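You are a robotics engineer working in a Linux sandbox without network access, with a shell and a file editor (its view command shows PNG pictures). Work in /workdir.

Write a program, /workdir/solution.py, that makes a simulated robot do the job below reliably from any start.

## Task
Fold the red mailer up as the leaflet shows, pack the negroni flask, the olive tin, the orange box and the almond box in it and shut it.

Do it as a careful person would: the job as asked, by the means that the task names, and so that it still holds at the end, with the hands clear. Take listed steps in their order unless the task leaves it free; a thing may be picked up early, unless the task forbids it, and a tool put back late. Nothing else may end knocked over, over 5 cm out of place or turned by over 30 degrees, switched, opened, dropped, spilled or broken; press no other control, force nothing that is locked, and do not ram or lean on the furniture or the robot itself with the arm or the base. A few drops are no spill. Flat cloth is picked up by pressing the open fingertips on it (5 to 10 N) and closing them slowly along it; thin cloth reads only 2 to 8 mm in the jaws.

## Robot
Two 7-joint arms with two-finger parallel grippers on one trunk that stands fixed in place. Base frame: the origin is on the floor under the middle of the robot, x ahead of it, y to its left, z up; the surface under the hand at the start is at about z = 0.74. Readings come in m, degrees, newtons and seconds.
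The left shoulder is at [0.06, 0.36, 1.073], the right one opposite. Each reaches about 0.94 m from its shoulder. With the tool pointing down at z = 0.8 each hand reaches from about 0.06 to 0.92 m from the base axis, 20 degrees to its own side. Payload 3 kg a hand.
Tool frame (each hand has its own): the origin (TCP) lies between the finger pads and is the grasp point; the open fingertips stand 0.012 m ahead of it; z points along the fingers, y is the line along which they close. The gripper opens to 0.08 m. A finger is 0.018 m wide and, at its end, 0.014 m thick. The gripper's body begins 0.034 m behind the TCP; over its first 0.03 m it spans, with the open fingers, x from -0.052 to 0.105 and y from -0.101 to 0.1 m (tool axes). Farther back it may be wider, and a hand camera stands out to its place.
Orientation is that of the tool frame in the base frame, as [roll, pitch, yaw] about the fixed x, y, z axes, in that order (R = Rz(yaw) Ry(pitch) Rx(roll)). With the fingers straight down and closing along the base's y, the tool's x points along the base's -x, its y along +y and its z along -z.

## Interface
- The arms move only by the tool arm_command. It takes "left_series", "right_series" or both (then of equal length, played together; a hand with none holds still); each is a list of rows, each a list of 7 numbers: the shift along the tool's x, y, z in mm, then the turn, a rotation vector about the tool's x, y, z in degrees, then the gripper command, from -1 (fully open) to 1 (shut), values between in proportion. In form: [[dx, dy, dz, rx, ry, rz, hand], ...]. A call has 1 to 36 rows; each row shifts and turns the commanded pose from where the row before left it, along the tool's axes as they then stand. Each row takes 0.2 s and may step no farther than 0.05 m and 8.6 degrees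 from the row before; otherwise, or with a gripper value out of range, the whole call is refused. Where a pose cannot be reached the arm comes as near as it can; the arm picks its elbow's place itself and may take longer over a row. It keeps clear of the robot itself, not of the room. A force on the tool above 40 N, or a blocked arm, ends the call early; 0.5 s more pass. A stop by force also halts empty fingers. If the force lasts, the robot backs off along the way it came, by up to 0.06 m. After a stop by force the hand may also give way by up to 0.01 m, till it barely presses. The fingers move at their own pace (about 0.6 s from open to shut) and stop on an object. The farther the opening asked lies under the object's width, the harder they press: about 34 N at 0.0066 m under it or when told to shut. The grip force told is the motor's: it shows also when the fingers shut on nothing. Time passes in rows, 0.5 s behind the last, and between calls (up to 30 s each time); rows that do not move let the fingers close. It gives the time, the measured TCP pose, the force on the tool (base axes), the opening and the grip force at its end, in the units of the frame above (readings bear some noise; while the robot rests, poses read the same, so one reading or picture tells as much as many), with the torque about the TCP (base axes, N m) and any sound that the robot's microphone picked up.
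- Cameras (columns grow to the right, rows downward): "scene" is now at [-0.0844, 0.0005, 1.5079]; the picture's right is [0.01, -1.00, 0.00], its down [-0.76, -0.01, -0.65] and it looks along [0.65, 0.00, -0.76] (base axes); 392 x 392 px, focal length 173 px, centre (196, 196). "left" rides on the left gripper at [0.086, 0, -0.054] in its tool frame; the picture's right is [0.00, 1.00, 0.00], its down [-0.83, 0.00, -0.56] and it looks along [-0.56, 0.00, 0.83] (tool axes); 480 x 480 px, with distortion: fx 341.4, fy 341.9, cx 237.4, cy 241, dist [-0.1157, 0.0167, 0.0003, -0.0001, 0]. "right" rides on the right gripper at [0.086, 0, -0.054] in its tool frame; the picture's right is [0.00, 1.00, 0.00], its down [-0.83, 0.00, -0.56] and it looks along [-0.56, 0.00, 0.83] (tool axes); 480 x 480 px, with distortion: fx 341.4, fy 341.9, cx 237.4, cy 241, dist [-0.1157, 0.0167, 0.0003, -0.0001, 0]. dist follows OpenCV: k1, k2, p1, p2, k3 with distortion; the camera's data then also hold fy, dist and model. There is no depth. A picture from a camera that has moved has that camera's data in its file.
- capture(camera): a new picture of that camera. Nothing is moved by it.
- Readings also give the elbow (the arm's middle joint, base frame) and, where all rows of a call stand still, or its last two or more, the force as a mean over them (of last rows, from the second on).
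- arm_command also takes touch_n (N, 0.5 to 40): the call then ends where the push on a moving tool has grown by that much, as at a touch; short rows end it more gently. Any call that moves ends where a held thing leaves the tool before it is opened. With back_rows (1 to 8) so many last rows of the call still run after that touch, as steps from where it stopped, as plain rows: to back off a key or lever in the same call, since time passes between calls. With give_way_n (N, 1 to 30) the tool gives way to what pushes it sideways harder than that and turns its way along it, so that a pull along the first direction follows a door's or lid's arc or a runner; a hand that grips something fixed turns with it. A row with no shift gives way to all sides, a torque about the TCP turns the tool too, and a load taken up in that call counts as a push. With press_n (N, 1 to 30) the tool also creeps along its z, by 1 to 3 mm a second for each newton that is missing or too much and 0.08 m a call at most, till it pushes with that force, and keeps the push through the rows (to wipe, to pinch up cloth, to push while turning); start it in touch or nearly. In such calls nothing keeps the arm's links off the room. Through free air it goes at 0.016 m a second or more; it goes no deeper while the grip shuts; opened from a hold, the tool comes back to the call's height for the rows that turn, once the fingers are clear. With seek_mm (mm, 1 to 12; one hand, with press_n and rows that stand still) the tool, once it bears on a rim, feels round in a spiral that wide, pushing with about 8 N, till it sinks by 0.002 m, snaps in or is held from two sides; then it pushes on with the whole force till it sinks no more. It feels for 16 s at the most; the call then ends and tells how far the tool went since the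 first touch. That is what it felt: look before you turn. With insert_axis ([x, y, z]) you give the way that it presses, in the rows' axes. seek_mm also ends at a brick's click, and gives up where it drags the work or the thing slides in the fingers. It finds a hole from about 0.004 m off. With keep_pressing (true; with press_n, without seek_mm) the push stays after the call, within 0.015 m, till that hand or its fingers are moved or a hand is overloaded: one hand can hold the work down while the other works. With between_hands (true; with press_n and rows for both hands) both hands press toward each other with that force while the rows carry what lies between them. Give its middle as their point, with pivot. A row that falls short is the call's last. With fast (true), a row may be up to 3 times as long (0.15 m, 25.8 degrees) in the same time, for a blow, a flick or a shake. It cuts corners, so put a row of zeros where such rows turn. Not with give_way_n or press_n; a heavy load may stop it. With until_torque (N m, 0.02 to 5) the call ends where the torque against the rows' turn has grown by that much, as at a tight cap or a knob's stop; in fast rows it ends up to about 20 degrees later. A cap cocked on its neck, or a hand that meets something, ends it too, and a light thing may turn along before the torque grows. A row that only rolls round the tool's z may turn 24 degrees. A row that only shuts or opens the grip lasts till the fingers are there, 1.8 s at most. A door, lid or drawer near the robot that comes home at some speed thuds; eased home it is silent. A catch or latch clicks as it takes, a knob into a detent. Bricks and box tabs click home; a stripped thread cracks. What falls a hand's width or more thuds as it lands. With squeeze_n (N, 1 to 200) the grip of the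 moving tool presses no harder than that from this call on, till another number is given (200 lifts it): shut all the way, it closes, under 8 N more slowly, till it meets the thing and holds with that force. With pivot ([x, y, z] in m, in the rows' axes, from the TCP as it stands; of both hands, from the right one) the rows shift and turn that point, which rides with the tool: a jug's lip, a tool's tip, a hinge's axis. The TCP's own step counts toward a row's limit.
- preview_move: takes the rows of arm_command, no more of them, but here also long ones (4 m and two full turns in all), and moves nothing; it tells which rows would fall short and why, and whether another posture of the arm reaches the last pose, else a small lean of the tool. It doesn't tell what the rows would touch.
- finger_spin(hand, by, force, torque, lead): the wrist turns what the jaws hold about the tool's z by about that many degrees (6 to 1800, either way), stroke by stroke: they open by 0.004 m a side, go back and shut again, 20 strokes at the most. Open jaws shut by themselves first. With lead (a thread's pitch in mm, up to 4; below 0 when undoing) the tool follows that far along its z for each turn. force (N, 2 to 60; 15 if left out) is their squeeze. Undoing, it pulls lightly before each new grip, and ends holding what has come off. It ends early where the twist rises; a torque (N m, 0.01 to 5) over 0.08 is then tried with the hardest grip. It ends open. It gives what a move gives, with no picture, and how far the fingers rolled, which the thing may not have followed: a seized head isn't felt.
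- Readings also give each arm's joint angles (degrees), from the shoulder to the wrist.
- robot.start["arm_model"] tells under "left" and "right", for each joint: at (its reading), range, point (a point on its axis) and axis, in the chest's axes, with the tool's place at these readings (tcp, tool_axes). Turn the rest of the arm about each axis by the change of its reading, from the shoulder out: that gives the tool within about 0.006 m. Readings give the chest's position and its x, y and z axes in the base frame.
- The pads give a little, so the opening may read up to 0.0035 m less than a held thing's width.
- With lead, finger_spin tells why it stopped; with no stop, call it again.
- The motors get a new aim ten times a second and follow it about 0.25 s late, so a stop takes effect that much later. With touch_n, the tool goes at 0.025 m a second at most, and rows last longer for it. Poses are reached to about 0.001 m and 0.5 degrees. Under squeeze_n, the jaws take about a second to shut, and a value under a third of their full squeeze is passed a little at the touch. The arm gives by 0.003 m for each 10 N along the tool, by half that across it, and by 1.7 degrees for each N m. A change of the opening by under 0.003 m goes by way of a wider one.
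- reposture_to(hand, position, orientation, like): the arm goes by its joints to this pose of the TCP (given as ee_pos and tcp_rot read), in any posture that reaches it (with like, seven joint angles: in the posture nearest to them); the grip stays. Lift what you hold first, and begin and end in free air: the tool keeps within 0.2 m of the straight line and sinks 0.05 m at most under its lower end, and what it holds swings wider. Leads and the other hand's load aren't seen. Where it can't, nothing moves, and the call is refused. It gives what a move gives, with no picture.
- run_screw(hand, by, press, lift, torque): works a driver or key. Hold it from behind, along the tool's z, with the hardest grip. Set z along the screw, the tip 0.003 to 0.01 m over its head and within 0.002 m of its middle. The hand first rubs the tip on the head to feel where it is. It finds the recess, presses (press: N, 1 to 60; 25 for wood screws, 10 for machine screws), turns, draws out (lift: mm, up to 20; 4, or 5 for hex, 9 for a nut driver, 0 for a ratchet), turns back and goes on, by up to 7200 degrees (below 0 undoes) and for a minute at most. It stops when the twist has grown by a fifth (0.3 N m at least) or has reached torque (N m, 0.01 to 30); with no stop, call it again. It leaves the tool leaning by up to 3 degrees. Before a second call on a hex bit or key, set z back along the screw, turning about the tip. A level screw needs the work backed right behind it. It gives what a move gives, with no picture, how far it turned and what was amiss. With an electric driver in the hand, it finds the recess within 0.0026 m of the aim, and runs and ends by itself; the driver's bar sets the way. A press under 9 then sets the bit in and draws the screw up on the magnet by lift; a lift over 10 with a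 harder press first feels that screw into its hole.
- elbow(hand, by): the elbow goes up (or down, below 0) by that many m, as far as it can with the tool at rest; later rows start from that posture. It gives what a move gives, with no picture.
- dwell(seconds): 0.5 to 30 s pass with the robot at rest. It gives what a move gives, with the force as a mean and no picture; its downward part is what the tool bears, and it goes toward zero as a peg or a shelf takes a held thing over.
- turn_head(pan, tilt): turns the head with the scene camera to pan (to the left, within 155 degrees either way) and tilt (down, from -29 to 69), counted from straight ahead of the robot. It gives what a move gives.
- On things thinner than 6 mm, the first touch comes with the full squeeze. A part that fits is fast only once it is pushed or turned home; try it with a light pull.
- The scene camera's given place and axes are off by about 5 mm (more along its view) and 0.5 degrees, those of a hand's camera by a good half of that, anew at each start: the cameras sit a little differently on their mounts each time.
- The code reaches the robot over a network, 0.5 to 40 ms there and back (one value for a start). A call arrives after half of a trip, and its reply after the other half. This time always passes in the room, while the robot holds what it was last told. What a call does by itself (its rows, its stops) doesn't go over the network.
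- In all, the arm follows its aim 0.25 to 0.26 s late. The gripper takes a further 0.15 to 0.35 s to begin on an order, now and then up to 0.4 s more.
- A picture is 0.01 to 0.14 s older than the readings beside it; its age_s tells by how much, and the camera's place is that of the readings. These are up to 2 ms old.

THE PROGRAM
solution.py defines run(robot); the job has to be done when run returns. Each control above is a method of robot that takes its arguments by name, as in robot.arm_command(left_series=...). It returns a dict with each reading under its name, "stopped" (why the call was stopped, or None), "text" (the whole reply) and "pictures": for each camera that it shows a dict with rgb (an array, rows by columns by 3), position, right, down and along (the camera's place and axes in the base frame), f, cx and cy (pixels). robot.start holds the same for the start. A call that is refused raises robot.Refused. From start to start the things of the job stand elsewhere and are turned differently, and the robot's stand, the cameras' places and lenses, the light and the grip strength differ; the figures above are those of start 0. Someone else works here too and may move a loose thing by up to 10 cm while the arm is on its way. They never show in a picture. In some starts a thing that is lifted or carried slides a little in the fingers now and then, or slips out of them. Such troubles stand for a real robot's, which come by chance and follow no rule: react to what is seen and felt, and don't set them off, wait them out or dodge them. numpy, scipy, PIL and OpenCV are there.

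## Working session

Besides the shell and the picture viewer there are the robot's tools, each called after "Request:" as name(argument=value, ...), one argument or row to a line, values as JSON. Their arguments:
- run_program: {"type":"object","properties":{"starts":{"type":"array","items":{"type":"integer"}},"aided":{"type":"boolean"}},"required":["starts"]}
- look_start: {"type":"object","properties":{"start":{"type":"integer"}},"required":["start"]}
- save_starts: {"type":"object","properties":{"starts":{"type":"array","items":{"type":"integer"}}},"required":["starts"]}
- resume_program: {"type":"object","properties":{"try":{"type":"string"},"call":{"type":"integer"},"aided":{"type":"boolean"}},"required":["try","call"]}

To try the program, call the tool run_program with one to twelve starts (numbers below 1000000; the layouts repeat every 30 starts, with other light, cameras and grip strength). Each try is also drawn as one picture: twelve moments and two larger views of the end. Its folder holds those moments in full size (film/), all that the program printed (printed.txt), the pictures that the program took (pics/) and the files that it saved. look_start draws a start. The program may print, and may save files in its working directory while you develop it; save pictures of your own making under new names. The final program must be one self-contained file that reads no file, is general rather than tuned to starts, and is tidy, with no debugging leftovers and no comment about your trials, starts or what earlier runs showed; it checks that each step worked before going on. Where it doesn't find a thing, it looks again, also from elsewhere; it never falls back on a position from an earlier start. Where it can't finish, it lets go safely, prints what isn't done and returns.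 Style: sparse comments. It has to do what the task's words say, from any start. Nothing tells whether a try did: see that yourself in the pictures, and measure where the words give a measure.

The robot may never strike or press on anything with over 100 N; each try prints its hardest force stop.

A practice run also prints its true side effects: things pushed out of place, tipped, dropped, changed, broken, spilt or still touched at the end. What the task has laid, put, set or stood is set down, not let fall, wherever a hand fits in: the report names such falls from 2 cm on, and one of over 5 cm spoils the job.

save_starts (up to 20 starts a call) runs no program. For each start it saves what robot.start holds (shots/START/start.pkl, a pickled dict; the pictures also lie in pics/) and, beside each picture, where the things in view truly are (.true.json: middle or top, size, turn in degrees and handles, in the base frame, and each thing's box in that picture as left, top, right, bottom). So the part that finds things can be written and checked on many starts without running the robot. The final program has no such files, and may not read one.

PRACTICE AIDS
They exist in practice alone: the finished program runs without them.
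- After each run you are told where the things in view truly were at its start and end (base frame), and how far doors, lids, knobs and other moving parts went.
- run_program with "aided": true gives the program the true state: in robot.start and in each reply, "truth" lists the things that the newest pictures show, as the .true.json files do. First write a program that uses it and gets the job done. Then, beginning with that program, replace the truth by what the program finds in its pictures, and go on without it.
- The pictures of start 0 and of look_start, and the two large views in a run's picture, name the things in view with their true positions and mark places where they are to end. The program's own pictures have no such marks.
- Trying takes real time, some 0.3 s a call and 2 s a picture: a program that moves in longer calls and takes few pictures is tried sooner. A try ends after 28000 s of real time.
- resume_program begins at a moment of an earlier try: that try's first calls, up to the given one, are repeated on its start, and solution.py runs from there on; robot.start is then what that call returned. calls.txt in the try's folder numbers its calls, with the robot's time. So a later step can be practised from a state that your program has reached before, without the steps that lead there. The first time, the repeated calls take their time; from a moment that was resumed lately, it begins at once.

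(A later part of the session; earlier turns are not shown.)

```bash
cd /workdir && sed -n 1,480p src/e_job.py
```

```text
# ---------------------------------------------------------------- hand poses at the mailer
# m is 1 on the mailer's right side and -1 on its left.

def mirrored(m, azimuth):
    return azimuth if m > 0 else 180 - azimuth


def heading(azimuth):
    return np.array([cosd(azimuth), sind(azimuth), 0.0])


def on_blank(spot, azimuth, cant, middle, turn, z):
    """A fingertip's corner on a spot, given from the blank's middle, which turns with it."""
    azimuth += turn
    return middle + rz(turn) @ spot - 5 * heading(azimuth) + z * UP, tool(azimuth, 12, azimuth + cant), 0


def behind_flap(crease, azimuth, angle, radius, lean):
    """The shut fingertips' corner on the outer face of a flap that opens toward azimuth."""
    out = heading(azimuth)
    corner = (np.array([*crease, 1.5]) + out * (radius * cosd(angle) + 1.5 * sind(angle))
              + UP * (radius * sind(angle) - 1.5 * cosd(angle)))
    return corner + 9 * (out * cosd(lean) - UP * sind(lean)), tool(azimuth, lean), 0


def under_tuck(angle, depth):
    """The tuck flap's edge rests that far up the side of the shut, slanting fingers."""
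    y = 59 + 224 * cosd(angle) - depth * sind(55) + 9 * cosd(55)
    z = 224 * sind(angle) - depth * cosd(55) - 9 * sind(55)
    return at(-40, y, z, tool(90, 55), 0)


def from_side(m, x, y, z, lean, opening):
    """The hand reaches in from the side, camera uppermost, fingers closing along Y."""
    return at(m * x, y, z, tool(mirrored(m, 180), lean, mirrored(m, 0)), opening)


def behind_side(m, angle, roll, radius, lean, azimuth):
    """A fingertip's edge on the inner wall, which is bent by roll against the outer wall."""
    top = np.array([98.3, 1.5]) + 59.2 * heading(angle)[:2]
    point = top + radius * heading(angle + roll)[:2] + 1.5 * heading(angle + roll - 90)[:2]
    half = 9 * abs(cosd(azimuth)) + 14 * abs(sind(azimuth))
    x, z = point + half * np.sign(180 - lean - angle - roll) * heading(-lean)[:2]
    return at(m * x, -10, z, tool(mirrored(m, azimuth), lean, mirrored(m, 0)), 0)


def astride_side(m, x, z, lean, opening):
    """The fingers close along X, with the edge of the inner one at x, z."""
    return at(m * (x + opening / 2 * cosd(lean)), -5, z - opening / 2 * sind(lean),
              tool(270, lean, mirrored(m, 0)), opening)


def lid_flap_grip(angle, opening):
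    """How far out along an upright lid's flap, and at what Y, the hand bends it to angle."""
    y = 57.5 - 38 * sind(angle) + 1.5 * cosd(angle) + opening / 2
    return 38 * cosd(angle) + 1.5 * sind(angle), y + np.interp(angle, [70, 95], [14, 3])


def astride_tuck(angle):
    """One finger on the tuck flap and one above the lid, which is shut as far as angle."""
    flap = angle + np.interp(angle, [0, 30, 55, 66, 78], [92, 98, 110, 110, 104])
    radius = np.interp(angle, [0, 15, 60, 78], [28, 33, 33, 20])
    y = 59 - 114.3 * sind(angle) - radius * sind(flap) + 1.5 * cosd(flap)
    z = 62.1 + 114.3 * cosd(angle) + radius * cosd(flap) + 1.5 * sind(flap)
    return at(58, y + 25 * cosd(10), z + 25 * sind(10), rx(10) @ tool(180, 12), 50)


def turned(grip, about, rotation, shift=(0, 0, 0)):
    place, R = grip
    return np.array(about) + rotation @ (place - about) + shift, rotation @ R, None


# ---------------------------------------------------------------- the job

# x, y, z, azimuth and lean of the left hand; the right one mirrors it
SURVEY = [(520, 300, 365, 180, 22), (690, 310, 300, 180, 15), (600, 200, 260, 70, 5)]
SECOND_SURVEY = [(520, 440, 300, 200, 12), (720, 440, 270, 170, 10), (600, 170, 330, 150, 15)]
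PACKING = [("negroni flask", -33, 0), ("orange box", 33, 0), ("olive tin", -35, 19), ("almond box", 35, 18)]
PRESS_SPOTS = [(m * x, y, 0) for x, y in ((128, 0), (40, -88), (40, 175)) for m in (-1, 1)]
WORK_X = 595
CLEAR_Y = 400


class Job:
    def __init__(self, robot):
        self.robot, self.arms = robot, Arms(robot)
        self.white, self.mounts = {}, {hand: np.zeros(6) for hand in HANDS}
        self.edge = self.span = self.mailer = None
        self.folds, self.things = {}, {}

    def steps(self):
        return [
            ("find the mailer and the things", self.survey),
            ("clear room for folding", self.clear_room),
            ("bring the blank to the table's edge", self.bring_to_edge),
            ("fold the front wall", self.fold_front),
            ("fold the back wall", self.fold_back),
            ("fold the right side", lambda: self.fold_side("right")),
            ("fold the left side", lambda: self.fold_side("left")),
            ("pack the four things", self.pack),
            ("fold the lid's tuck flap and wings", self.fold_lid_flaps),
            ("shut the lid", self.shut),
        ]

    # -------- looking

    def look(self, *hands):
        views = []
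        for hand in hands or HANDS:
            picture = self.robot.capture(camera=hand)["pictures"][hand]
            view = View(hand, picture, self.arms.opening(hand), self.white.get(hand))
            self.white[hand], view.mount = view.white, self.mounts[hand]
            views.append(view)
        return views

    def look_over_table(self, stations):
        self.arms.frame = ROOM
        views = []
        for x, y, z, azimuth, lean in stations:
            self.arms.move(left=[at(x, y, z, tool(azimuth, -lean), 0)],
                           right=[at(x, -y, z, tool(-azimuth, -lean), 0)], step=48)
            views += self.look()
        return views

    def find_blank(self, views, calibrate=False):
        pose, _, quality = fit_mailer(views, search_blank(views), {})
        if calibrate:
            pose, _, quality = fit_mailer(views, pose, {}, calibrate=True, reaches=(9, 6, 4, 3))
        if quality < 0.6:
            return False
        self.mailer = pose
        self.mounts.update({view.hand: view.mount for view in views})
        return True

    def locate(self, views, *loose):
        """Measures the mailer's pose and the loose folds, and takes it as the arms' frame."""
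        best = (0,)
        for ring, turns in ((0, [0]), (22, [0]), (50, [-10, 10]), (90, [-10, 10])):
            for way, turn in itertools.product(range(0, 360, 45 if ring else 360), turns):
                guess = np.add(self.mailer, ring * heading(way) + turn * UP)
                pose, folds, quality = fit_mailer(views, guess, self.folds, loose)
                best = max(best, (quality, pose, folds), key=lambda fit: fit[0])
            if best[0] > 0.6:
                break
        if best[0] < 0.45:
            raise Failed("the mailer doesn't look as it should")
        _, self.mailer, self.folds = best
        self.arms.frame = self.mailer

    def note_things(self, views, names):
        hidden = mailer_solids(self.mailer, self.folds)
        found = {name: find_thing(views, name, hidden) for name in names}
        self.things.update({name: pose for name, pose in found.items() if pose is not None})
        return [name for name in names if found[name] is None]

    def search_things(self, names, optional=False):
        """Looks from one place after another. Returns the names of those that it hasn't found."""
        for station in SURVEY + SECOND_SURVEY:
            names = names and self.note_things(self.look_over_table([station]), names)
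        if names and not optional:
            raise Failed("can't find the " + " or the ".join(names))
        return names

    def survey(self):
        views = []
        for stations in (SURVEY, SECOND_SURVEY):
            views += self.look_over_table(stations)
            table = find_table(views[:2] + views[6:8])
            if table and self.find_blank(views, calibrate=True):
                self.edge, self.span = table
                missing = self.note_things(views, THINGS)
                return self.search_things(missing)
        raise Failed("can't find the blank or the table's edge")

    # -------- handling the four things

    def rise(self, hand, z):
        self.arms.shift(hand, 0, 0, max(0, z - self.arms.aim(hand)[0][2]))

    def drag(self, hand, name, azimuth, distance, lean):
        """Presses on the thing and draws it toward azimuth."""
        arms, way = self.arms, heading(azimuth)
        place = np.array([*self.things[name][:2], THINGS[name][2] + 9 * sind(lean)]) + 6 * way
        arms.go(hand, at(*(place + 100 * way + 90 * UP), tool(azimuth + 180, lean, azimuth), 0))
        arms.go(hand, at(*(place + 60 * way + 15 * UP)), at(*(place + 12 * UP)), step=25)
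        arms.go(hand, at(*(place - 4 * UP)), step=3, touch_n=3)
        arms.bear_down(hand, 5, 3)
        arms.shift(hand, *(distance * way), step=8)
        arms.shift(hand, 0, 0, 90)
        self.things[name] = self.things[name] + distance * way

    def make_free(self, hand, name):
        """Drags a thing that lies out of reach or close to the mailer's walls. Tells if it did."""
        place = self.things[name] * [1, 1, 0]
        inward = shoulder(hand) - place
        x, y, _ = to_local(self.mailer, place)
        if self.folds and abs(x) < 235 and abs(y) < 200:
            self.drag(hand, name, -90 * SIDE[hand], 265 - abs(x), 58)
        elif np.linalg.norm(inward) > 785:
            self.drag(hand, name, np.degrees(np.arctan2(*inward[1::-1])), np.linalg.norm(inward) - 740, 28)
        else:
            return False
        return True

    def pick(self, name):
        """Returns the hand that now holds the thing, a little above the table."""
        arms = self.arms
        for _ in range(8):
            arms.frame = ROOM
            x, y, yaw = self.things[name]
            hand = "left" if y > 0 else "right"
            self.rise(hand, 100)
            if self.make_free(hand, name):
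                continue
            middle = 180 + 25 * SIDE[hand]
            arms.go(hand, at(x, y, 115, tool(wrap(yaw - middle, 90) + middle, 4), 72), step=48)
            if self.note_things(self.look(hand), [name]):
                self.search_things([name])
                if np.hypot(*(self.things[name][:2] - [x, y])) > 6:
                    continue
                arms.go(hand, at(x, y, 115, tool(wrap(yaw - middle, 90) + middle, 4), 72), step=48)
            elif np.hypot(*(self.things[name][:2] - [x, y])) > 25:
                continue
            x, y, yaw = self.things[name]
            azimuth = lean_and_azimuth(hand, arms.aim(hand)[1])[2]
            arms.go(hand, at(x, y, 36, tool(azimuth + wrap(yaw - azimuth, 90), 4)))
            if arms.go(hand, at(x, y, 9), step=5, touch_n=5):
                arms.go(hand, jaws(0), squeeze_n=200)
                arms.go(hand, *PAUSE)
                if self.holds(hand, name) and self.bring(hand, name, at(x, y, 36), step=14):
                    return hand
            arms.go(hand, jaws(76), *PAUSE)
        raise Failed(f"can't get hold of the {name}")

    def bring(self, hand, name, *way, **options):
        return self.arms.go(hand, *way, carrying=True, **options) and self.holds(hand, name)

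    def holds(self, hand, name):
        return -5 < self.arms.opening(hand) - THINGS[name][1] < 3

    def set_down(self, hand, z, opening):
        """Lowers what the hand holds till it bears, near height z, and lets go."""
        arms = self.arms
        x, y, _ = arms.aim(hand)[0]
        arms.go(hand, at(x, y, z), step=4, touch_n=3, carrying=True)
        arms.go(hand, jaws(opening), *PAUSE, *PAUSE)

    def in_the_way(self, name):
        ys = to_room(self.things[name], thing_corners(name))[:, 1]
        return ys.max() > -CLEAR_Y and ys.min() < CLEAR_Y

    def free_place(self, name):
        left = self.things[name][1] > 0
        y = min(455, self.span[1] - 35) if left else max(-455, self.span[0] + 35)
        taken = [to_room(pose, thing_corners(other)) for other, pose in self.things.items()
                 if other != name] + mailer_solids(self.mailer, self.folds)
        hulls = [cv2.convexHull(np.float32(solid[:, :2])) for solid in taken]
        near = to_room(self.edge, (0, y, 0))[0]
        for x in sorted(np.arange(near + 75, 790, 10), key=lambda x: abs(x - 540)):
            if all(cv2.pointPolygonTest(hull, (x + dx, y), True) < -62 for hull in hulls for dx in (-15, 15)):
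                return x, y
        raise Failed(f"there is no room to put the {name} aside")

    def put_aside(self, name):
        arms = self.arms
        hand = self.pick(name)
        x, y = self.free_place(name)
        if self.bring(hand, name, at(x, y, 36, tool(180, 4)), step=30):
            self.set_down(hand, 8, 70)
            self.things[name] = np.array([x, y, 0])
        else:
            self.things[name] = np.array([*arms.aim(hand)[0][:2], 0])
            arms.go(hand, jaws(76), *PAUSE)
        self.rise(hand, 115)
        if self.note_things(self.look(hand), [name]):
            self.search_things([name])

    def clear_room(self):
        for _ in range(10):
            blocking = [name for name in THINGS if self.in_the_way(name)]
            if not blocking:
                return
            self.put_aside(max(blocking, key=lambda name: abs(self.things[name][1])))
        raise Failed("things keep lying in the way")

    # -------- the flat blank

    def look_at_blank(self, calibrate=False):
        arms = self.arms
        arms.frame = ROOM
        x, y, _ = to_room(self.mailer, MIDDLE)
        x, y = np.clip(x, 430, 640), np.clip(y, -110, 110)
        views = []
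        for azimuth in (165, 15, 90) if calibrate else (90,):
            arms.move(left=[at(x + 50 * cosd(azimuth), y + 165, 215, tool(azimuth), 0)],
                      right=[at(x + 50 * cosd(azimuth), y - 165, 215, tool(-azimuth), 0)], step=48)
            views += self.look()
        if not (self.find_blank(views, calibrate) or self.find_blank(self.look_over_table(SURVEY))):
            raise Failed("can't find the blank")

    def plan_slide(self, via, goal, turn):
        """For each hand a spot on the blank and a way to lean, and how far the hands can turn it."""
        start, choices = to_room(self.mailer, MIDDLE), []
        for pair, share in itertools.product(itertools.permutations(PRESS_SPOTS, 2), (1, 0.6, 0.3)):
            spots = to_room(self.mailer, pair) - start
            if not 250 < np.linalg.norm(spots[0] - spots[1]) < 270:
                continue
            skew = wrap(np.degrees(np.arctan2(*(spots[0] - spots[1])[1::-1])) - 90)
            stroke = share * (np.clip(skew + turn, -50, 50) - skew)
            grips, excess = {}, [0, abs(skew) - 55]
            for hand, spot in zip(HANDS, spots):
                for cant in (35, -35):
                    grips[hand] = spot, skew - 90 * SIDE[hand], cant * SIDE[hand]
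                    poses = [on_blank(*grips[hand], *stop, 20) for stop in ((start, 0), (via, 0), (goal, stroke))]
                    farthest = max(stretch(hand, pose) for pose in poses)
                    if farthest < REACH - 30:
                        break
                excess += [farthest - REACH] + [25 - to_local(self.edge, pose[0])[0] for pose in poses]
            cost = abs(turn - stroke) + 0.1 * abs(skew) + 0.03 * np.linalg.norm(sum(spots)) + 20 * max(excess)
            choices.append((cost, grips, stroke))
        return min(choices, key=lambda choice: choice[0])[1:]

    def slide(self, via, goal, turn):
        """Both hands press on the blank, take its middle over via to goal and turn it meanwhile."""
        arms, start = self.arms, to_room(self.mailer, MIDDLE)
        grips, turn = self.plan_slide(via, goal, turn)

        def both(*course):
            return {hand: [on_blank(*grips[hand], middle, turn * share, z) for middle, share, z in course]
                    for hand in HANDS}

        arms.move(**both((start, 0, 60), (start, 0, 14)))
        arms.move(**both((start, 0, 3)), step=2)
        try:
            arms.move(**both((via, 0, 3)), step=7)
            longest = max(np.linalg.norm(goal - via), 2.5 * abs(turn), 8)
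            arms.move(**both(*[(via + (goal - via) * t, t, 3) for t in arc(0, longest, 6) / longest]))
            yaw = self.mailer[2] + turn
            self.mailer = np.array([*to_room((*goal[:2], yaw), -MIDDLE)[:2], yaw])
        except Failed as error:
            print(f"Sliding was cut short: {error}")
        arms.move(**{hand: [at(*arms.aim(hand)[0][:2], 40)] for hand in HANDS}, step=12)

    def bring_to_edge(self):
        yaw = self.edge[2] + 180
        hub = to_room(self.edge, (max(150, 530 - self.edge[0]), -25, 0))
        goal = to_room(self.edge, (47, -25, 0))
        calibrated = False
        for _ in range(10):
            central = np.linalg.norm(to_room(self.mailer, MIDDLE) - hub) < 110
            self.look_at_blank(calibrate=central and not calibrated)
            calibrated |= central
            middle, turn = to_room(self.mailer, MIDDLE), wrap(yaw - self.mailer[2])
            depth, across, _ = to_local(self.edge, middle) - to_local(self.edge, goal)
            if abs(turn) < 4 and abs(depth) < 9 and abs(across) < 25:
                return
            if abs(turn) < 25 and calibrated:
                self.slide(middle, goal + (goal - middle) * (0.1 + 3 / np.hypot(depth, across)), 1.2 * turn)
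            else:
                self.slide(hub, hub, turn)
        raise Failed("the blank won't slide into place")

    # -------- front and back wall

    def hold_flat(self, hand, x, y, azimuth, lean, opening, force):
        arms, z = self.arms, CARD + 9 * sind(lean)
        arms.go(hand, at(x, y, z + 25, tool(azimuth, lean), opening), at(x, y, z + 6))
        arms.go(hand, at(x, y, z + 0.5), step=2.5)
        arms.go(hand, at(x, y, z - force / 4), step=1.6)
        arms.bear_down(hand, force, 3)

    def ease_off(self, hand, lift=25):
        place = self.arms.place(hand)
        self.arms.go(hand, at(*(place + 4 * UP)), step=4)
        self.arms.go(hand, at(*(place + lift * UP)))

    def fold_front(self):
        """The wall's end stands out over the table's edge, where a finger gets under it."""
        arms = self.arms
        arms.frame = self.mailer
        x = to_local(self.edge, to_room(self.mailer, (0, -105, 0)))[0] + 23

        def push(angle, radius=50):
            return behind_flap((x, -59), 270, angle, radius, np.interp(angle, [60, 120], [18, 22]))

        arms.move(left=[at(x, -140, 60, tool(270, 18), 0)], right=[at(-10, 40, 60, tool(90, 33), 80)])
        self.hold_flat("right", -12, 15, 90, 33, 80, 18)
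        arms.go("left", at(x, -138, 0), push(-18, 68), push(-18, 56), step=15)
        arms.go("left", *[push(a, np.interp(a, [-18, 40], [56, 50])) for a in arc(-18, 120, 7)])
        arms.go("left", *map(push, arc(120, 151, 4)))
        arms.wait(2)
        arms.go("left", *map(push, arc(151, 70, 9)))
        self.ease_off("right")
        arms.move(left=[at(x, -110, 100, None, 36)], right=[at(-40, 100, 90, None, 0), at(-60, 200, 190, tool(90))])
        arms.reposture("left", at(-25, -62, 130, tool(180)))
        self.folds["front"] = 82
        self.locate(self.look(), "front")
        if self.folds["front"] < 65:
            raise Failed("the front wall doesn't stay up")

    def pinch_front(self, hand, x, z, lean):
        """Takes the front wall as it leans and sets it upright."""
        arms, grip = self.arms, (np.array([x, -59, z]), tool(mirrored(SIDE[hand], 0), lean))
        front = min(self.folds["front"], 90)
        place = turned(grip, (0, -59, 1.5), rx(90 - front))[0]
        R = rx(np.clip(90 - front, 8, 14)) @ grip[1]
        arms.go(hand, (place - 55 * R[:, 2], R, 40), *PAUSE)
        arms.go(hand, at(*place), step=20)
        arms.go(hand, jaws(0), squeeze_n=200)
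        arms.go(hand, at(*grip[0], grip[1]), step=3, turn=3)
        self.check_pinch(hand)
        self.folds["front"] = 90

    def check_pinch(self, hand):
        if not 1.2 < self.arms.opening(hand) < 4.5:
            raise Failed("the front wall isn't between the fingers")

    def unpinch(self, hand):
        arms = self.arms
        arms.go(hand, jaws(55))
        place, R = arms.aim(hand)
        arms.go(hand, at(*(place - [0, 8, 0])), at(*(place - [0, 8, 0] - 60 * R[:, 2])))

    def carry(self, hand, goal):
        """Slides the pinched mailer to the goal pose."""
        arms, grip = self.arms, self.arms.aim(hand)
        shift, turn = to_local(self.mailer, (*goal[:2], 0)), wrap(goal[2] - self.mailer[2])
        n = int(1.4 * max(abs(turn) / 5, np.linalg.norm(shift) / 25)) + 3
        shares = (1 - np.cos(np.linspace(0, np.pi, n + 1)[1:])) / 2
        arms.shift(hand, 0, 0, 2)
        kept = arms.go(hand, *[turned(grip, (0, 0, 0), rz(turn * t), shift * t + 2 * UP) for t in shares],
                       carrying=True)
        place, R = arms.aims[hand][:2]
        yaw = np.degrees(np.arctan2(*(R @ grip[1].T)[1::-1, 0]))
        arms.frame = self.mailer = np.array([*(place - rz(yaw) @ grip[0])[:2], yaw])
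        arms.shift(hand, 0, 0, -2)
        return kept

    def fold_back(self):
        """Tilting the blank lifts the lid's far edge, so that the other hand gets under it."""
        arms = self.arms
        self.pinch_front("left", -25, 27, 0)
        arms.go("right", at(-60, 240, 160, tool(90), 0))
        self.carry("left", (max(to_room(self.edge, (47, 150, 0))[0], 425), 150, 180))
        grip, under = arms.aim("left"), under_tuck(20, 24)

        def tilted(angle, y, z):
            return turned(grip, (0, -59, 0), rx(angle), (0, y, z))

        def push_tuck(angle):
            """The finger slips outward meanwhile: pushed inward, the lid's crease would buckle."""
            return behind_flap((-40, 50), 90, angle, 203 + angle / 8, np.interp(angle, [35, 70], [55, 77]))

        def push_wall(angle):
            return behind_flap((-30, 50), 90, angle, np.interp(angle, [69, 90, 112], [125, 86, 53]),
                               np.interp(angle, [69, 125, 140], [77, 23, 18]))

        arms.move(left=[tilted(0, 0, 30), tilted(43, -8, 115)],
                  right=[at(*(under[0] + [0, 50, 40]), *under[1:]), at(*(under[0] + [0, 50, 0]))])
        arms.wait(0.7)
        arms.go("right", under)
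        arms.go("left", tilted(36, -10, 75), tilted(15, -8, 40), tilted(0, -1, 1), step=20, turn=4)
        self.unpinch("left")
        arms.go("left", at(-151, -22, 90, tool(180, 32), 30))
        self.hold_flat("left", -151, -22, 180, 32, 30, 20)
        arms.go("right", *[under_tuck(a, 26 - a / 8) for a in arc(20, 35, 3)])
        arms.go("right", *map(push_tuck, arc(35, 75, 3)))
        arms.go("right", push_tuck(69), push_wall(69), step=15)
        arms.go("right", *map(push_wall, arc(69, 142, 4)))

        # The holding hand makes way for the lid's wing.
        self.ease_off("left", 15)
        self.hold_flat("left", -195, -22, 200, 20, 30, 12)
        arms.go("right", *PAUSE * 8, press_n=24)
        arms.go("right", *map(push_wall, arc(150, 69, 7)))
        self.ease_off("left")
        arms.move(left=[at(-190, -60, 110), at(-110, -90, 150, rx(12) @ tool(180), 40)],
                  right=[at(-40, 200, 290, tool(90, -12))])
        self.folds.update({"front": 81, "back": 82, "left back ear": -15, "right back ear": -15})
        self.locate(self.look(), "front", "back")
```

```bash
cd /workdir && sed -n 480,743p src/e_job.py
```

```text
        self.locate(self.look(), "front", "back")
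        if self.folds["back"] < 65:
            raise Failed("the back wall doesn't stay up")

    # -------- the side walls

    def viewpoint(self, hand):
        m = SIDE[hand]
        return at(m * 135, -65, 215, tool(mirrored(m, -20), 4), 0)

    def take_hold(self, hand):
        """That hand pinches the front wall and bears down, with the mailer at the work place."""
        arms, other = self.arms, OTHER[hand]
        if hand == "left":
            self.pinch_front(hand, -65, 27, 20)
            arms.go(other, at(0, 420, 240))
            x = np.clip(WORK_X, self.edge[0] + 100, self.edge[0] + 285)
            self.carry(hand, (x, -10, -90))
        else:
            arms.move(right=[at(100, -50, 100, tool(0, 20), 40)])
            self.pinch_front(hand, 60, 30, 20)
        arms.shift(hand, 0, 0, -4, step=2)
        arms.go(other, at(SIDE[other] * 260, -120, 215, tool(mirrored(SIDE[other], -50))), self.viewpoint(other))
        self.locate(self.look(other), "back")

    def fold_ears(self, hand):
        arms, m = self.arms, SIDE[hand]

        def reach(x, y, opening):
            return from_side(m, x, y, 27, 61, opening)

        arms.go(hand, from_side(m, 230, 0, 90, 61, 80))
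        for end, astride, y, x in ((-1, -42, -4, 108), (1, 50, 12, 114)):
            arms.go(hand, reach(175, astride, 80), reach(140, astride, 80), step=30)
            arms.go(hand, reach(138, y + 24 * end, 70), reach(132, y + 10 * end, 44), reach(122, y, 26),
                    reach(x, y, 26), *PAUSE, step=8)
            arms.go(hand, reach(165, y, 30))
        arms.go(hand, reach(165, 4, 70), *PAUSE, reach(134, 4, 70))
        arms.go(hand, reach(122, 3, 56), reach(108, 2, 40), reach(90, 2, 40), step=6)
        arms.go(hand, reach(70, 2, 54), *PAUSE, *PAUSE, step=5)
        arms.go(hand, reach(165, 0, 40))

    def raise_side(self, hand):
        """The holding hand tips the mailer, so that this one gets under the side flap."""
        arms, m, other = self.arms, SIDE[hand], OTHER[hand]
        place, R = arms.aim(other)
        grip = place + 4 * UP, R

        def front_at(angle, z):
            return turned(grip, (0, -59, 1.5), rx(90 - angle), z * UP)

        def push(angle):
            return behind_side(m, angle, 0, 40, np.interp(angle, [60, 90], [52, 40]),
                               np.interp(angle, [35, 75], [180, 270]))

        tipped = turned(grip, (place[0], -59, 0), ry(-5 * m) @ rx(8), 20 * UP)
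        arms.move(**{hand: [from_side(m, 250, 0, 30, 52, 0), from_side(m, 245, 0, 14, 52, 0)],
                     other: [front_at(90, 0), tipped]}, step=20, turn=4)
        arms.go(hand, from_side(m, 205, 0, 14, 52, 0), step=20)
        arms.go(other, front_at(84, 0), front_at(84, -4), step=8, turn=3)
        arms.go(hand, *map(push, arc(8, 60, 6)))
        arms.go(other, front_at(90, -4), turn=2)
        arms.go(hand, *map(push, arc(60, 90, 6)))

    def roll_inner_wall(self, hand):
        arms, m, other = self.arms, SIDE[hand], OTHER[hand]

        def nip(*pose):
            return astride_side(m, *pose)

        def at_wing(x, y, z):
            return from_side(-m, x, y, z, 58, 0)

        def roll(angle):
            """Pushed close to them, the first of the two creases at the top gives way alone."""
            return behind_side(m, 90, angle, np.interp(angle, [0, 25], [36, 20]),
                               np.interp(angle, [0, 30, 90], [40, 32, -3]), 270)

        arms.go(hand, *map(roll, arc(0, 89, 5)))
        arms.go(hand, at(90 * m, -5, 61), *PAUSE, nip(65, 64, 0, 54), *PAUSE, step=5)
        arms.go(hand, nip(54, 61, 12, 54), nip(53, 52, 10, 50), step=6)

        # The other hand sets the back wall upright, so that the inner wall clears its ear.
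        arms.shift(other, 0, 0, 4, step=4)
        arms.go(other, jaws(40), *PAUSE)
        place, R = arms.aim(other)
        arms.go(other, at(*(place - 60 * R[:, 2])), at(-220 * m, -50, 130, tool(270, 30, mirrored(m, 180)), 0),
                at_wing(190, 60, 125), at_wing(175, 135, 125), at_wing(122, 135, 125))
        arms.go(other, at_wing(122, 100, 128), at_wing(122, 73, 128), step=9)
        arms.go(hand, nip(58, 39, 5, 44), nip(68, 29, 0, 33), nip(77, 25, 0, 24), step=4)
        seated = self.seat_tabs(hand)
        arms.go(hand, at(95 * m, -5, 22), step=4)
        arms.go(hand, jaws(40), *PAUSE, squeeze_n=200)
        arms.go(hand, at(95 * m, -5, 85))
        arms.go(other, at_wing(122, 110, 128), at_wing(200, 110, 128), step=15)
        return seated

    def seat_tabs(self, hand):
        """Squeezes the double wall and presses it down till its tabs click into the base."""
        arms, x = self.arms, 95 * SIDE[hand]
        for z in (6, 3, 2):
            for way, squeeze in (([at(x, -5, 22, None, 0), *PAUSE * 3], 200), (PAUSE * 2, 5),
                                 ([at(x, -5, z), *PAUSE], 5), ([jaws(12), *PAUSE, at(x, -5, z - 1), *PAUSE], 5)):
                arms.go(hand, *way, step=2, squeeze_n=squeeze)
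                if arms.clicked():
                    return True
            arms.go(hand, at(x, -5, 22), step=4)
        return False

    def fold_side(self, hand):
        self.take_hold(OTHER[hand])
        self.fold_ears(hand)
        self.raise_side(hand)
        if not self.roll_inner_wall(hand):
            raise Failed("the tabs don't click into their slots")
        self.folds.update({f"{hand} {name}": 90 for name in ("front ear", "back ear", "outer", "top", "inner")})
        self.folds.update(front=88, back=87)
        self.look_at_box("front", "back")

    def look_at_box(self, *loose):
        arms = self.arms
        arms.frame = self.mailer
        for hand in HANDS:
            if arms.aim(hand)[0][1] > 0:
                arms.go(hand, at(SIDE[hand] * 220, -20, 160))
        arms.move(**{hand: [self.viewpoint(hand)] for hand in HANDS})
        self.locate(self.look(), *loose)

    # -------- packing

    def pack_one(self, name, x, below):
        """Returns whether the thing now lies in the mailer."""
        arms = self.arms
        hand = self.pick(name)
        m, rest = SIDE[hand], max(17, CARD + below + 7)
        arms.frame = self.mailer
        beside = at(m * 250, 0, 36, tool(270, 4))
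        if (self.bring(hand, name, beside, step=30)
                and self.bring(hand, name, at(m * 150, 2, 82), at(x, 4, 82), step=35)):
            arms.go(hand, at(x, 4, rest), step=5, touch_n=3, carrying=True)
            if self.holds(hand, name) and arms.place(hand)[2] > rest + 14:
                if self.bring(hand, name, at(x, 4, 95), at(m * 250, 0, 95), beside, step=25):
                    self.set_down(hand, 8, 70)
            else:
                arms.go(hand, jaws(THINGS[name][1] + 4), *PAUSE, *PAUSE)
                arms.go(hand, at(x, 0, 90), step=20)
                arms.go(hand, at(m * 250, -40, 115))
                return True
        over_box = abs(arms.place(hand)[0]) < 110
        self.rise(hand, 100)
        arms.go(hand, at(m * 250, -40, 115))
        return bool(self.search_things([name], optional=over_box))

    def pack(self):
        for hand, m in SIDE.items():
            self.arms.go(hand, at(m * 260, -40, 170, tool(270)))
        for name, x, below in PACKING:
            if not any(self.pack_one(name, x, below) for _ in range(5)):
                raise Failed(f"the {name} won't go in")
            del self.things[name]
        self.look_at_box("back")

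    # -------- the lid

    def fold_tuck(self):
        """Leaves the flap springy: pressing on the front wall, it is what keeps the lid shut."""
        arms = self.arms

        def at_wing(x, opening, z=130):
            return from_side(-1, x, 57.5, z, 75, opening)

        def bend(angle, above=0):
            out, y = lid_flap_grip(angle, 52)
            return at(-62, y, 173 + out + above, tool(0, 8), 52)

        arms.go("left", at(-220, -20, 160), at_wing(220, 40))
        arms.move(left=[at_wing(110, 40)], right=[at(150, 0, 255, tool(0), 52), bend(-20, 45), bend(-20)])
        arms.go("left", at_wing(110, 12), jaws(0), *PAUSE, at_wing(110, 0, 126.5))
        arms.go("right", *map(bend, arc(-20, 112, 6.5)))
        arms.go("right", *map(bend, arc(112, 40, 12)), bend(40, 45), at(200, -20, 250))
        arms.go("left", at_wing(110, 40), *PAUSE, at_wing(220, 40))
        self.folds["tuck"] = 55

    def fold_wing(self, hand):
        """The other hand holds the mailer down by its contents meanwhile."""
        arms, m, other = self.arms, SIDE[hand], OTHER[hand]

        def reach(x, y, opening=54):
            return from_side(m, x, y, 116, 70, opening)

        def bend(angle):
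            out, y = lid_flap_grip(angle, 54)
            return reach(90 + out, y)

        arms.move(**{other: [at(-200 * m, -70, 150, tool(270, 25), 0), at(-34 * m, -45, 110), at(-34 * m, -15, 56)],
                     hand: [at(220 * m, -20, 160), reach(220, 30), reach(190, 112)]})
        arms.go(other, at(-34 * m, -15, 38), step=3, touch_n=4)
        arms.bear_down(other, 14, 5)
        arms.go(hand, bend(-20))
        arms.go(hand, *map(bend, arc(-20, 95, 7)))
        arms.go(hand, reach(56, 56), step=5)
        arms.go(hand, reach(56, 56, 30), *PAUSE, jaws(0), *PAUSE, *PAUSE)
        doubled = arms.opening(hand) > 4.5
        arms.go(hand, reach(56, 56, 70), *PAUSE, reach(130, 56, 70), reach(220, 30, 70))
        self.ease_off(other, 12)
        arms.go(other, at(-34 * m, -45, 110), at(-200 * m, -70, 150))
        if not doubled:
            raise Failed(f"the lid's {hand} wing didn't fold")
        self.folds[hand + " wing"] = 93

    def fold_lid_flaps(self):
        self.fold_tuck()
        self.look_at_box("back")
        self.fold_wing("right")
        self.fold_wing("left")
        self.look_at_box("back")

    def shut(self):
        arms = self.arms
        above = astride_tuck(0)[0]
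        arms.move(left=[at(-160, -30, 235, *astride_tuck(0)[1:]), at(*(above + 55 * UP))],
                  right=[at(220, -20, 160), from_side(1, 220, 30, 90, 65, 0), from_side(1, 170, 90, 50, 65, 0),
                         from_side(1, 85, 90, 45, 65, 0)])
        arms.move(left=[at(*(above + 45 * UP))], right=[at(85, 77, 45)], step=6)
        arms.go("left", astride_tuck(0), step=5)
        arms.go("left", *map(astride_tuck, arc(0, 78, 2.5)))
        arms.go("left", jaws(80), *PAUSE)
        arms.shift("left", 0, 0, -12, step=2)
        arms.bear_down("left", 14, 16)
        home = arms.place("left")[2] < 56.5
        self.ease_off("left", 75)
        arms.go("right", at(85, 90, 45), at(220, 90, 60))
        arms.go("left", at(-135, -65, 150))
        self.folds.update(back=90, lid=90, tuck=90)
        self.look_at_box("lid")
        if not home or self.folds["lid"] < 85:
            raise Failed("the lid doesn't stay shut")

    def let_go(self):
        arms = self.arms
        arms.frame = ROOM
        for hand in HANDS:
            try:
                arms.renew_aim(hand)
                if any(self.holds(hand, name) for name in self.things) and arms.aims[hand][2] == 0:
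                    self.set_down(hand, 8, arms.opening(hand) + 8)
                arms.go(hand, jaws(min(80, arms.opening(hand) + 20)), *PAUSE)
                place, R = arms.aim(hand)
                arms.go(hand, at(*(place - 90 * R[:, 2])), step=5, touch_n=10)
            except (Failed, self.robot.Refused) as error:
                print(f"The {hand} hand could not back off: {error}")


def run(robot):
    job = Job(robot)
    steps = job.steps()
    for i, (_, step) in enumerate(steps):
        try:
            step()
        except (Failed, robot.Refused) as error:
            job.let_go()
            print(f"Stopped: {error}. Not done: {'; '.join(name for name, _ in steps[i:])}.")
            return
    print("The mailer is folded, packed and shut.")
```

```bash
cd /workdir && cat src/c_vision.py; cat dev/hook.py; cat dev/b dev/tr dev/sides.py
```

```text
# ---------------------------------------------------------------- vision

class View:
    """A hand camera's picture, with its colours taken relative to the table's."""

    def __init__(self, hand, picture, opening, white=None):
        self.hand = hand
        self.position = np.array(picture["position"]) * 1000 - [0, 0, TABLE_Z]
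        self.axes = np.array([picture[k] for k in ("right", "down", "along")])
        self.focal = np.array([picture["f"], picture.get("fy", picture["f"])])
        self.middle = np.array([picture["cx"], picture["cy"]])
        self.dist = np.array(picture.get("dist", np.zeros(5)), float)
        self.mount = np.zeros(6)
        rgb = cv2.GaussianBlur(np.asarray(picture["rgb"], np.float32), (0, 0), 0.9)
        self.white = table_colour(rgb) if white is None else white
        self.rgb = rgb / self.white
        self.light = np.log(self.rgb.mean(2) + 6)
        r, g, b = np.log(self.rgb + 5).transpose(2, 0, 1)
        self.warm, self.cool = r - g, b - g
        self.red = np.clip(0.6 * self.warm + np.minimum(self.cool + 0.1, 0), 0, 0.45)
        rows, columns = np.mgrid[:rgb.shape[0], :rgb.shape[1]]
        below = rows - self.middle[1] - 0.25 * self.focal[1]
        beside = np.abs(columns - self.middle[0]) - 58 - 1.7 * opening
        self.clear = np.float32((below < 0) | (beside > 0.68 * below))

    def camera(self, mount=None):
        mount = self.mount if mount is None else mount
        return self.position + mount[:3] @ self.axes, turning(mount[3:]) @ self.axes

    def project(self, points, mount=None):
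        position, axes = self.camera(mount)
        p = (points - position) @ axes.T
        q = np.clip(p[..., :2] / np.maximum(p[..., 2:], 1), -1.6, 1.6)
        k1, k2, p1, p2, k3 = self.dist
        r2 = (q * q).sum(-1, keepdims=True)
        skew = r2 * [p2, p1] + 2 * q * (q @ [p2, p1])[..., None]
        return (q * (1 + r2 * (k1 + r2 * (k2 + r2 * k3))) + skew) * self.focal + self.middle

    def on_plane(self, pixels, z):
        q = ((pixels - self.middle) / self.focal).reshape(-1, 1, 2)
        q = cv2.undistortPoints(q, np.eye(3), self.dist)[:, 0]
        position, axes = self.camera()
        rays = np.c_[q, np.ones(len(q))] @ axes
        return position + rays * (z - position[2]) / np.minimum(rays[:, 2:], -1e-3)

    def coloured(self, name):
        """About 1 at the rim of that thing and more on it. Shade tints the table yellow."""
        yellow = 0.5 * self.warm - 0.85 * self.cool
        pink = 0.85 * self.warm + 0.5 * self.cool
        return {"negroni flask": np.maximum(pink / 0.25, yellow / 0.42),
                "olive tin": np.minimum(-pink / 0.17, 2 - np.abs(yellow - 0.1) / 0.5),
                "orange box": np.minimum(yellow / 0.42, 2 - pink / 0.6),
                "almond box": -yellow / 0.3}[name]


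def table_colour(rgb):
    pixels = rgb[::4, ::4].reshape(-1, 3)
    pixels = pixels[(pixels[:, 1] > np.percentile(pixels[:, 1], 60)) & (pixels.max(1) < 250)]
    return np.median(pixels / pixels[:, 1:2], 0).astype(np.float32)


def sample(image, pixels):
    flat = np.float32(pixels).reshape(-1, pixels.shape[-2], 2)
    values = cv2.remap(np.float32(image), flat, None, cv2.INTER_LINEAR)
    return values.reshape(pixels.shape[:-1])


def ground(xs, ys, z=0.0):
    return np.stack(np.broadcast_arrays(xs[:, None], ys[None], z), -1)


def silhouette(view, solids):
    """Points round the solids' outline as (corner, corner, share), with outward normals."""
    cover = np.zeros(view.light.shape, np.uint8)
    marks, normals, first = [], [], 0
    for solid in solids:
        corners = view.project(solid)
        hull = cv2.convexHull(np.float32(corners), returnPoints=False)[:, 0]
        cv2.fillPoly(cover, [np.int32(corners[hull] * 16)], 1, shift=4)
        for i, j in zip(hull, np.roll(hull, -1)):
            along = corners[j] - corners[i]
            n = int(np.linalg.norm(along) / 6)
            marks += [(first + i, first + j, (k + 0.5) / n) for k in range(n)]
            normals += [np.array([along[1], -along[0]]) / np.linalg.norm(along) for _ in range(n)]
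        first += len(solid)
    marks, normals = np.reshape(marks, (-1, 3)), np.reshape(normals, (-1, 2))
    if not len(marks):
        return marks, normals
    pixels = view.project(marked(np.vstack(solids), marks))
    around = pixels[:, None] + normals[:, None] * np.array([-6, 3.5, 7])[:, None]
    keep = (sample(cover, around)[:, 1:].max(1) < 0.5) & (sample(view.clear, around).min(1) > 0.9)
    return marks[keep], normals[keep]


def marked(corners, marks):
    share = marks[:, 2:]
    return corners[marks[:, 0].astype(int)] * (1 - share) + corners[marks[:, 1].astype(int)] * share


def edge_offsets(view, pixels, normals, reach):
    """How far along each normal the red ends, and whether it does at all."""
    steps = np.arange(-reach - 3, reach + 3.1, 0.5)
    line = pixels[:, None] + normals[:, None] * steps[:, None]
    profile = sample(view.red, line)
    drop = profile[:, :-12] - profile[:, 12:]
    fine = np.maximum(profile[:, 4:-8] - profile[:, 8:-4], 0)
    offsets = steps[6:-6]
    usable = (drop > 0.15) & (profile[:, 12:] < 0.2) & (sample(view.clear, line)[:, 12:] > 0.9)
    score = fine * usable * (1 - 0.5 * np.abs(offsets) / reach)
    weight = fine ** 2 * (np.abs(offsets - offsets[score.argmax(1)][:, None]) < 1.6)
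    return weight @ offsets / (weight.sum(1) + 1e-9), score.max(1) > 0.03


def fit_mailer(views, pose, folds, loose=(), calibrate=False, reaches=(16, 9, 5, 3)):
    """Moves the mailer's shape onto its outline in the pictures.

    Returns the pose, the folds with the loose ones measured, and the share of the outline
    that the pictures bear out. With calibrate, the views also learn their cameras' mounts.
    """
    prior = np.array([*pose, *(folds.get(name, 0) for name in loose)], float)
    spread = np.array([30, 30, 10] + [8] * len(loose))
    n = len(prior)
    if calibrate:
        prior = np.r_[prior, np.zeros(12)]
        spread = np.r_[spread, np.tile([3, 3, 5, 0.3, 0.3, 0.3], 2)]

    def angles(values):
        return {**folds, **dict(zip(loose, values[3:n]))}

    def mount(view, values):
        return values[n:].reshape(2, 6)[HANDS.index(view.hand)] if calibrate else view.mount

    def misses(values):
        corners = np.vstack(mailer_solids(values[:3], angles(values)))
        return np.concatenate([[]] + [
            ((view.project(marked(corners, marks), mount(view, values)) - seen) * normals).sum(1)
            for view, marks, normals, seen in edges])

    def cost(values, scale):
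        miss = misses(values)
        softened = np.sign(miss) * scale * np.sqrt(np.log1p((miss / scale) ** 2))
        return np.r_[softened, 1.5 * (values - prior) / spread]

    values = prior.copy()
    for reach in reaches:
        edges, expected = [], 0
        solids = mailer_solids(values[:3], angles(values))
        for view in views:
            marks, normals = silhouette(view, solids)
            if len(marks):
                pixels = view.project(marked(np.vstack(solids), marks))
                offsets, found = edge_offsets(view, pixels, normals, reach)
                seen = pixels + normals * offsets[:, None]
                edges.append((view, marks[found], normals[found], seen[found]))
                expected += len(marks)
        values = least_squares(cost, values, args=(reach / 3,), x_scale=spread, max_nfev=8).x
        for view in views:
            view.mount = mount(view, values)
    return values[:3], angles(values), (np.abs(misses(values)) < 2).sum() / max(expected, 40)


def search_blank(views, cell=4.0, half=66):
    """The best match of the flat blank in the views, taken as seen from above."""
    xs, ys = np.arange(50, 1150, cell), np.arange(-800, 800, cell)
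    votes = counts = 0
    for view in views:
        pixels = view.project(ground(xs, ys, CARD))
        seen = sample(view.clear, pixels)
        votes = votes + seen * (2 * sample(view.red > 0.24, pixels) - 1)
        counts = counts + seen
    red = np.float32(votes / np.maximum(counts, 1))
    best = (-np.inf, ROOM)
    for yaw in range(-180, 180, 4):
        stencil = np.zeros((2 * half + 1, 2 * half + 1), np.float32)
        for *_, outline in PANELS.values():
            corners = (np.array(outline) - MIDDLE[:2]) @ rz(yaw)[:2, :2].T / cell + half
            cv2.fillPoly(stencil, [np.int32(corners[:, ::-1] * 16)], 1, shift=4)
        stencil = 1.5 * stencil - 0.5 * cv2.dilate(stencil, np.ones((7, 7)))
        _, score, _, (j, i) = cv2.minMaxLoc(cv2.matchTemplate(red, stencil, cv2.TM_CCORR))
        if score > best[0]:
            best = score, (*to_room((xs[i + half], ys[j + half], yaw), -MIDDLE)[:2], yaw)
    return best[1]


def find_table(views):
    """The pose of the table's front edge at y = 0, and the table's span along that edge."""
    xs, ys = np.arange(200, 620, 1.0), np.arange(-480, 481, 6.0)
    points = []
    for view in views:
        pixels = view.project(ground(xs, ys))
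        light = sample(view.light, pixels)
        usable = (sample(view.clear, pixels) > 0.99) & (sample(view.red > 0.24, pixels) < 0.01)
        rise = (light[6:] - light[:-6]) * (usable[6:] & usable[:-6])
        rise = cv2.blur(rise, (1, 5))
        points += [(xs[i + 3], y) for y, i, top in zip(ys, rise.argmax(0), rise.max(0)) if top > 0.15]
    if len(points) < 30:
        return None
    x, y = np.array(points).T
    lines = [(at, slope) for slope in np.arange(-0.3, 0.3, 0.004) for at in (x - slope * y)[::4]]
    at, slope = max(lines, key=lambda line: (np.abs(x - line[0] - line[1] * y) < 4).sum())
    on = np.abs(x - at - slope * y) < 5
    if on.sum() < 30:
        return None
    slope, at = np.polyfit(y[on], x[on], 1)
    edge = (at, 0.0, -np.degrees(np.arctan(slope)))
    span = []
    for sign in (-1, 1):
        across = sign * np.arange(380, 760, 3.0)
        drops, counts = 0, 0
        for view in views:
            pixels = view.project(to_room(edge, ground(np.arange(20, 420, 5.0), across)))
            light, seen = sample(view.light, pixels), sample(view.clear, pixels) > 0.99
            seen = seen[:, 4:] & seen[:, :-4]
            drops = drops + (seen & (light[:, :-4] - light[:, 4:] > 0.15)).sum(0)
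            counts = counts + seen.sum(0)
        ends = (counts < 20) | (drops > 0.6 * counts)
        span.append(across[2 + (ends.argmax() if ends.any() else len(ends) - 1)])
    return edge, span


def blobs(view, name, hidden):
    """Outlines of patches of the thing's colour, each with the share of its rim that is blurred."""
    colour = np.float32(view.coloured(name))
    contrast = [cv2.morphologyEx(np.float32(image), cv2.MORPH_GRADIENT, np.ones((5, 5)))
                for image in (colour / 0.45, view.light / 0.3)]
    shown = view.clear.copy()
    for solid in hidden:
        hull = cv2.convexHull(np.int32(view.project(solid)))
        cv2.fillPoly(shown, [hull], 0)
        cv2.polylines(shown, [hull], True, 0, 5)
    inside = cv2.erode(view.clear, np.ones((5, 5)), borderValue=0)
    for level in (0.7, 1, 1.35, 1.7):
        mask = cv2.morphologyEx(np.uint8(colour * shown > level), cv2.MORPH_CLOSE, np.ones((5, 5)))
        for contour in cv2.findContours(mask, cv2.RETR_EXTERNAL, cv2.CHAIN_APPROX_NONE)[0]:
            rim = np.float32(contour[:, 0])
            if cv2.contourArea(cv2.convexHull(rim)) > 250 and sample(inside, rim).mean() > 0.93:
                yield rim, mask, (sample(np.maximum(*contrast), rim) < 1).mean()


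def find_thing(views, name, hidden, floor=0):
    """The pose of the thing where it lies flat outside the hidden solids, or None."""
    corners = thing_corners(name) + [0, 0, floor]
    length, width, height = THINGS[name]
    level = floor + height / 2
    label = prism(rectangle(-20, 4, -8, 8), floor + height, floor + height)
    ways = np.array([(cosd(a), sind(a)) for a in range(0, 360, 10)]).T
    best = (3.2, None)
    for view in views:
        for rim, mask, blurred in blobs(view, name, hidden):
            seen = view.on_plane(rim, level)[:, :2]
            middle, sides, yaw = cv2.minAreaRect(np.float32(seen))
            if not (-25 < max(sides) - length < 30 and -10 < min(sides) - width < 30):
                continue
            extents = (seen @ ways).max(0)

            def misses(values):
                outline = view.on_plane(view.project(to_room(values, corners)), level)
                return np.r_[(outline[:, :2] @ ways).max(0) + values[3] - extents, 2 * values[3]]

            for turn in range(0, 360 if name == "negroni flask" else 180, 90):
                result = least_squares(misses, [*middle, yaw + turn, 0], diff_step=1e-4, max_nfev=12)
                miss = np.sqrt(np.mean(result.fun ** 2)) + 6 * blurred
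                if name == "negroni flask":
                    miss += 2 * (sample(mask, view.project(to_room(result.x, label))).mean() > 0.8)
                if miss < best[0]:
                    best = miss, result.x[:3]
    return best[1]


# ======== DEV HOOK
import pickle, sys, time
np.set_printoptions(suppress=True, linewidth=250)
_H=dict(n=0,saves={},job=None,truth=None,t0=time.time())
def _log(*a):
    with open('trace.txt','a') as f: f.write(re.sub(r'\[ ','[',re.sub(r' +',' ',' '.join(str(x) for x in a)))+'\n')
def _T():
    return {t['name'].replace('red mailer ',''):t for t in _H['truth'] or []}
def _where():
    f=sys._getframe(); out=[]
    while f:
        if isinstance(f.f_locals.get('self'),Job) and f.f_code.co_name[0] not in '_<': out.append(f'{f.f_code.co_name}:{f.f_lineno}')
        f=f.f_back
    return '<'.join(out[:2]) if out and out[0].split(':')[0] in ('hold_flat','ease_off','rise','set_down','bring') else out[0] if out else '-'
class _Robot:
    def __init__(s,r): s.r=r; s.start=r.start; s.Refused=r.Refused; _H['truth']=r.start.get('truth')
    def __getattr__(s,name):
        def call(**k):
            q=getattr(s.r,name)(**k); _H['n']+=1; _H['truth']=q.get('truth') or _H['truth']; job=_H['job']
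            if name in ('capture','preview_move'): return q
            A=job.arms; old=A.state; A.state=q; T=_T(); m=T.get('red mailer'); ab=lambda n:''.join(w[0] for w in n.split())
            hs=[h for h in HANDS if h+'_series' in k or k.get('hand')==h or np.linalg.norm(A.force(h))>3]
            t=' '.join(f"{h[0].upper()}{np.round(A.place(h)).astype(int)}F{np.round(A.force(h)).astype(int)}w{A.opening(h):.0f}" for h in hs)
            b=f"box{np.round(to_local(A.frame,np.array(m['centre'])*1000-[0,0,741])).astype(int)}{wrap(m['yaw']-A.frame[2]):+.0f}t{m['tilt']}" if m else ''
            a=' '.join(f"{ab(n)}={t['now']:.0f}" for n,t in sorted(T.items()) if 'now' in t and abs(t['now']-_H.setdefault('ang',{}).get(n,0))>2.5 and not _H['ang'].update({n:t['now']}))
            for n_ in THINGS:
                if n_ in T:
                    c=np.array(T[n_]['centre'])*1000-[0,0,740]
                    for h in hs:
                        p_,R_=A.measured(h)
                        if np.linalg.norm(c-p_)<40 and A.opening(h)<60: a+=f" {n_[:3]}{np.round((c-p_)@R_).astype(int)}t{T[n_]['tilt']}"
            _log(_H['n'],_where(),t,b,a,*[l for l in q['text'].split('\n') if l.startswith('heard') or 'short' in l],('STOP '+q['stopped'][:90]) if q['stopped'] and 'as much' not in q['stopped'] else '')
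            with open('joints.txt','a') as f: f.write(f"{_H['n']} {q['clock']:.0f}s {np.round(q['left_joint angles']).astype(int)} {np.round(q['right_joint angles']).astype(int)}\n")
            A.state=old; return q
        return call
_vinit=View.__init__
def _vi(s,hand,picture,opening,white=None):
    _vinit(s,hand,picture,opening,white); s.opening=opening; s.key=[float(x) for x in picture['position']]
View.__init__=_vi
def _ev(kind,views,**k):
    with open('events.pkl','ab') as f: pickle.dump(dict(kind=kind,n=_H['n'],views=[(v.hand,v.key,v.opening,v.white,v.mount.copy()) for v in views],truth=_T(),**k),f)
_fit=fit_mailer
def fit_mailer(views,pose,folds,loose=(),**k):
    r=_fit(views,pose,folds,loose,**k); m=_T().get('red mailer')
    e=f"err{np.round(to_local(r[0],np.array(m['centre'])*1000-[0,0,741])[:2],1)}{wrap(m['yaw']-r[0][2]):+.1f}" if m else np.round(r[0],1)
    _log('  FIT',_H['n'],f'q={r[2]:.2f}',e,{n:round(r[1][n]) for n in loose},np.round(np.r_[views[0].mount,views[-1].mount],1) if k.get('calibrate') else '')
    _ev('fit',views,pose=pose,folds=dict(folds),loose=loose,r=r,k=k)
    return r
_find=find_thing
def find_thing(views,name,*a):
    r=_find(views,name,*a); t=_T().get(name); _ev('find',views,name=name,a=a,r=r)
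    _log('  FIND',_H['n'],name,None if r is None else np.round(r),f"true {np.round(np.array(t['centre'])*1000-[0,0,740])} {t['yaw']} t{t['tilt']}" if t else ''); return r
def _save(job,i):
    _H['saves'][i]=dict(n=_H['n'],job={k:v for k,v in job.__dict__.items() if k not in('robot','arms')},aims=job.arms.aims,frame=job.arms.frame)
    pickle.dump(_H['saves'],open('state.pkl','wb'))
def run(robot):
    robot=_Robot(robot); job=_H['job']=Job(robot); first=0
    if RESUME:
        first,s=pickle.loads(bytes.fromhex(RESUME)); job.__dict__.update(s['job']); job.arms.aims=s['aims']; job.arms.frame=s['frame']; _H['n']=s['n']
    for i,(name,step) in list(enumerate(job.steps()))[first:LAST+1]:
        if SCENE and i>1: robot.capture(camera='scene')
        _save(job,i); _log('== STEP',i,name,'call',_H['n'],f"real {time.time()-_H['t0']:.0f}s robot {job.arms.state['clock']:.0f}s")
        try: step()
        except (Failed,robot.Refused) as e:
            _log('== FAILED',e); print('FAILED',name,e); robot.capture(camera='scene'); job.look(); job.let_go(); return
    _save(job,LAST+1); _log('== DONE call',_H['n'],f"real {time.time()-_H['t0']:.0f}s robot {job.arms.state['clock']:.0f}s")
#!/bin/bash
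# b [last step] [run step]   builds the dev solution; "b final" builds the plain one
cd /workdir; cat src/[a-e]_*.py > solution.py
[ "$1" = final ] && exit
cat dev/hook.py >> solution.py
echo "LAST=${1:-99}; SCENE=${SCENE:-1}; RESUME=None" >> solution.py
if [ -n "$2" ]; then python3 -c "
import pickle,glob,sys
s=pickle.load(open(glob.glob('runs/$2*/state.pkl')[0],'rb'))[$3]; print('resume at call',s['n'],file=sys.stderr)
print('RESUME=%r'%pickle.dumps(($3,s)).hex())" >> solution.py; fi
[ -n "$EXP" ] && cat $EXP >> solution.py
python3 -c "exec(open('solution.py').read())"
#!/bin/bash
# tr RUNPREFIX [from] [to]
cd /workdir; for d in runs/$1*; do echo "# $d"; awk -v a=${2:-0} -v b=${3:-99999} '{n=($1=="FIT"||$1=="FIND")?$2:$1} /^==/{print;next} n+0>=a&&n+0<=b' $d/trace.txt; done
import sys,glob,re
for d in sorted(glob.glob('/workdir/runs/'+sys.argv[1]+'*')):
    st={}; out=''
    for l in open(d+'/trace.txt'):
        st.update({k:v for k,v in re.findall(r' (\w+)=(-?\d+)',l) if 'FIT' not in l})
        if l.startswith('== STEP 5'): s='r'; out+='\n R '
        if l.startswith('== STEP 6'): s='l'; out+='\n L '
        m=re.match(r'\d+ (roll_inner_wall|seat_tabs)',l)
        if m:
            h=re.search(s.upper()+r'\[(-?\d+) (-?\d+) (-?\d+)\]F\[(-?\d+) (-?\d+) (-?\d+)\]',l); b=re.search(r'box\[(-?\d+) (-?\d+)',l)
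            t=f"{st.get(s+'wt')}/{st.get(s+'iw')}"
            if (h and t!=last) or 'click' in l: out+=f"{t}"+(f"({abs(int(h[1])-int(b[1]))},{h[3]},F{h[6]})" if h else '')+('* ' if 'click' in l else ' ')
            last=t
        else: last=''
    print(d[-11:],out)
```

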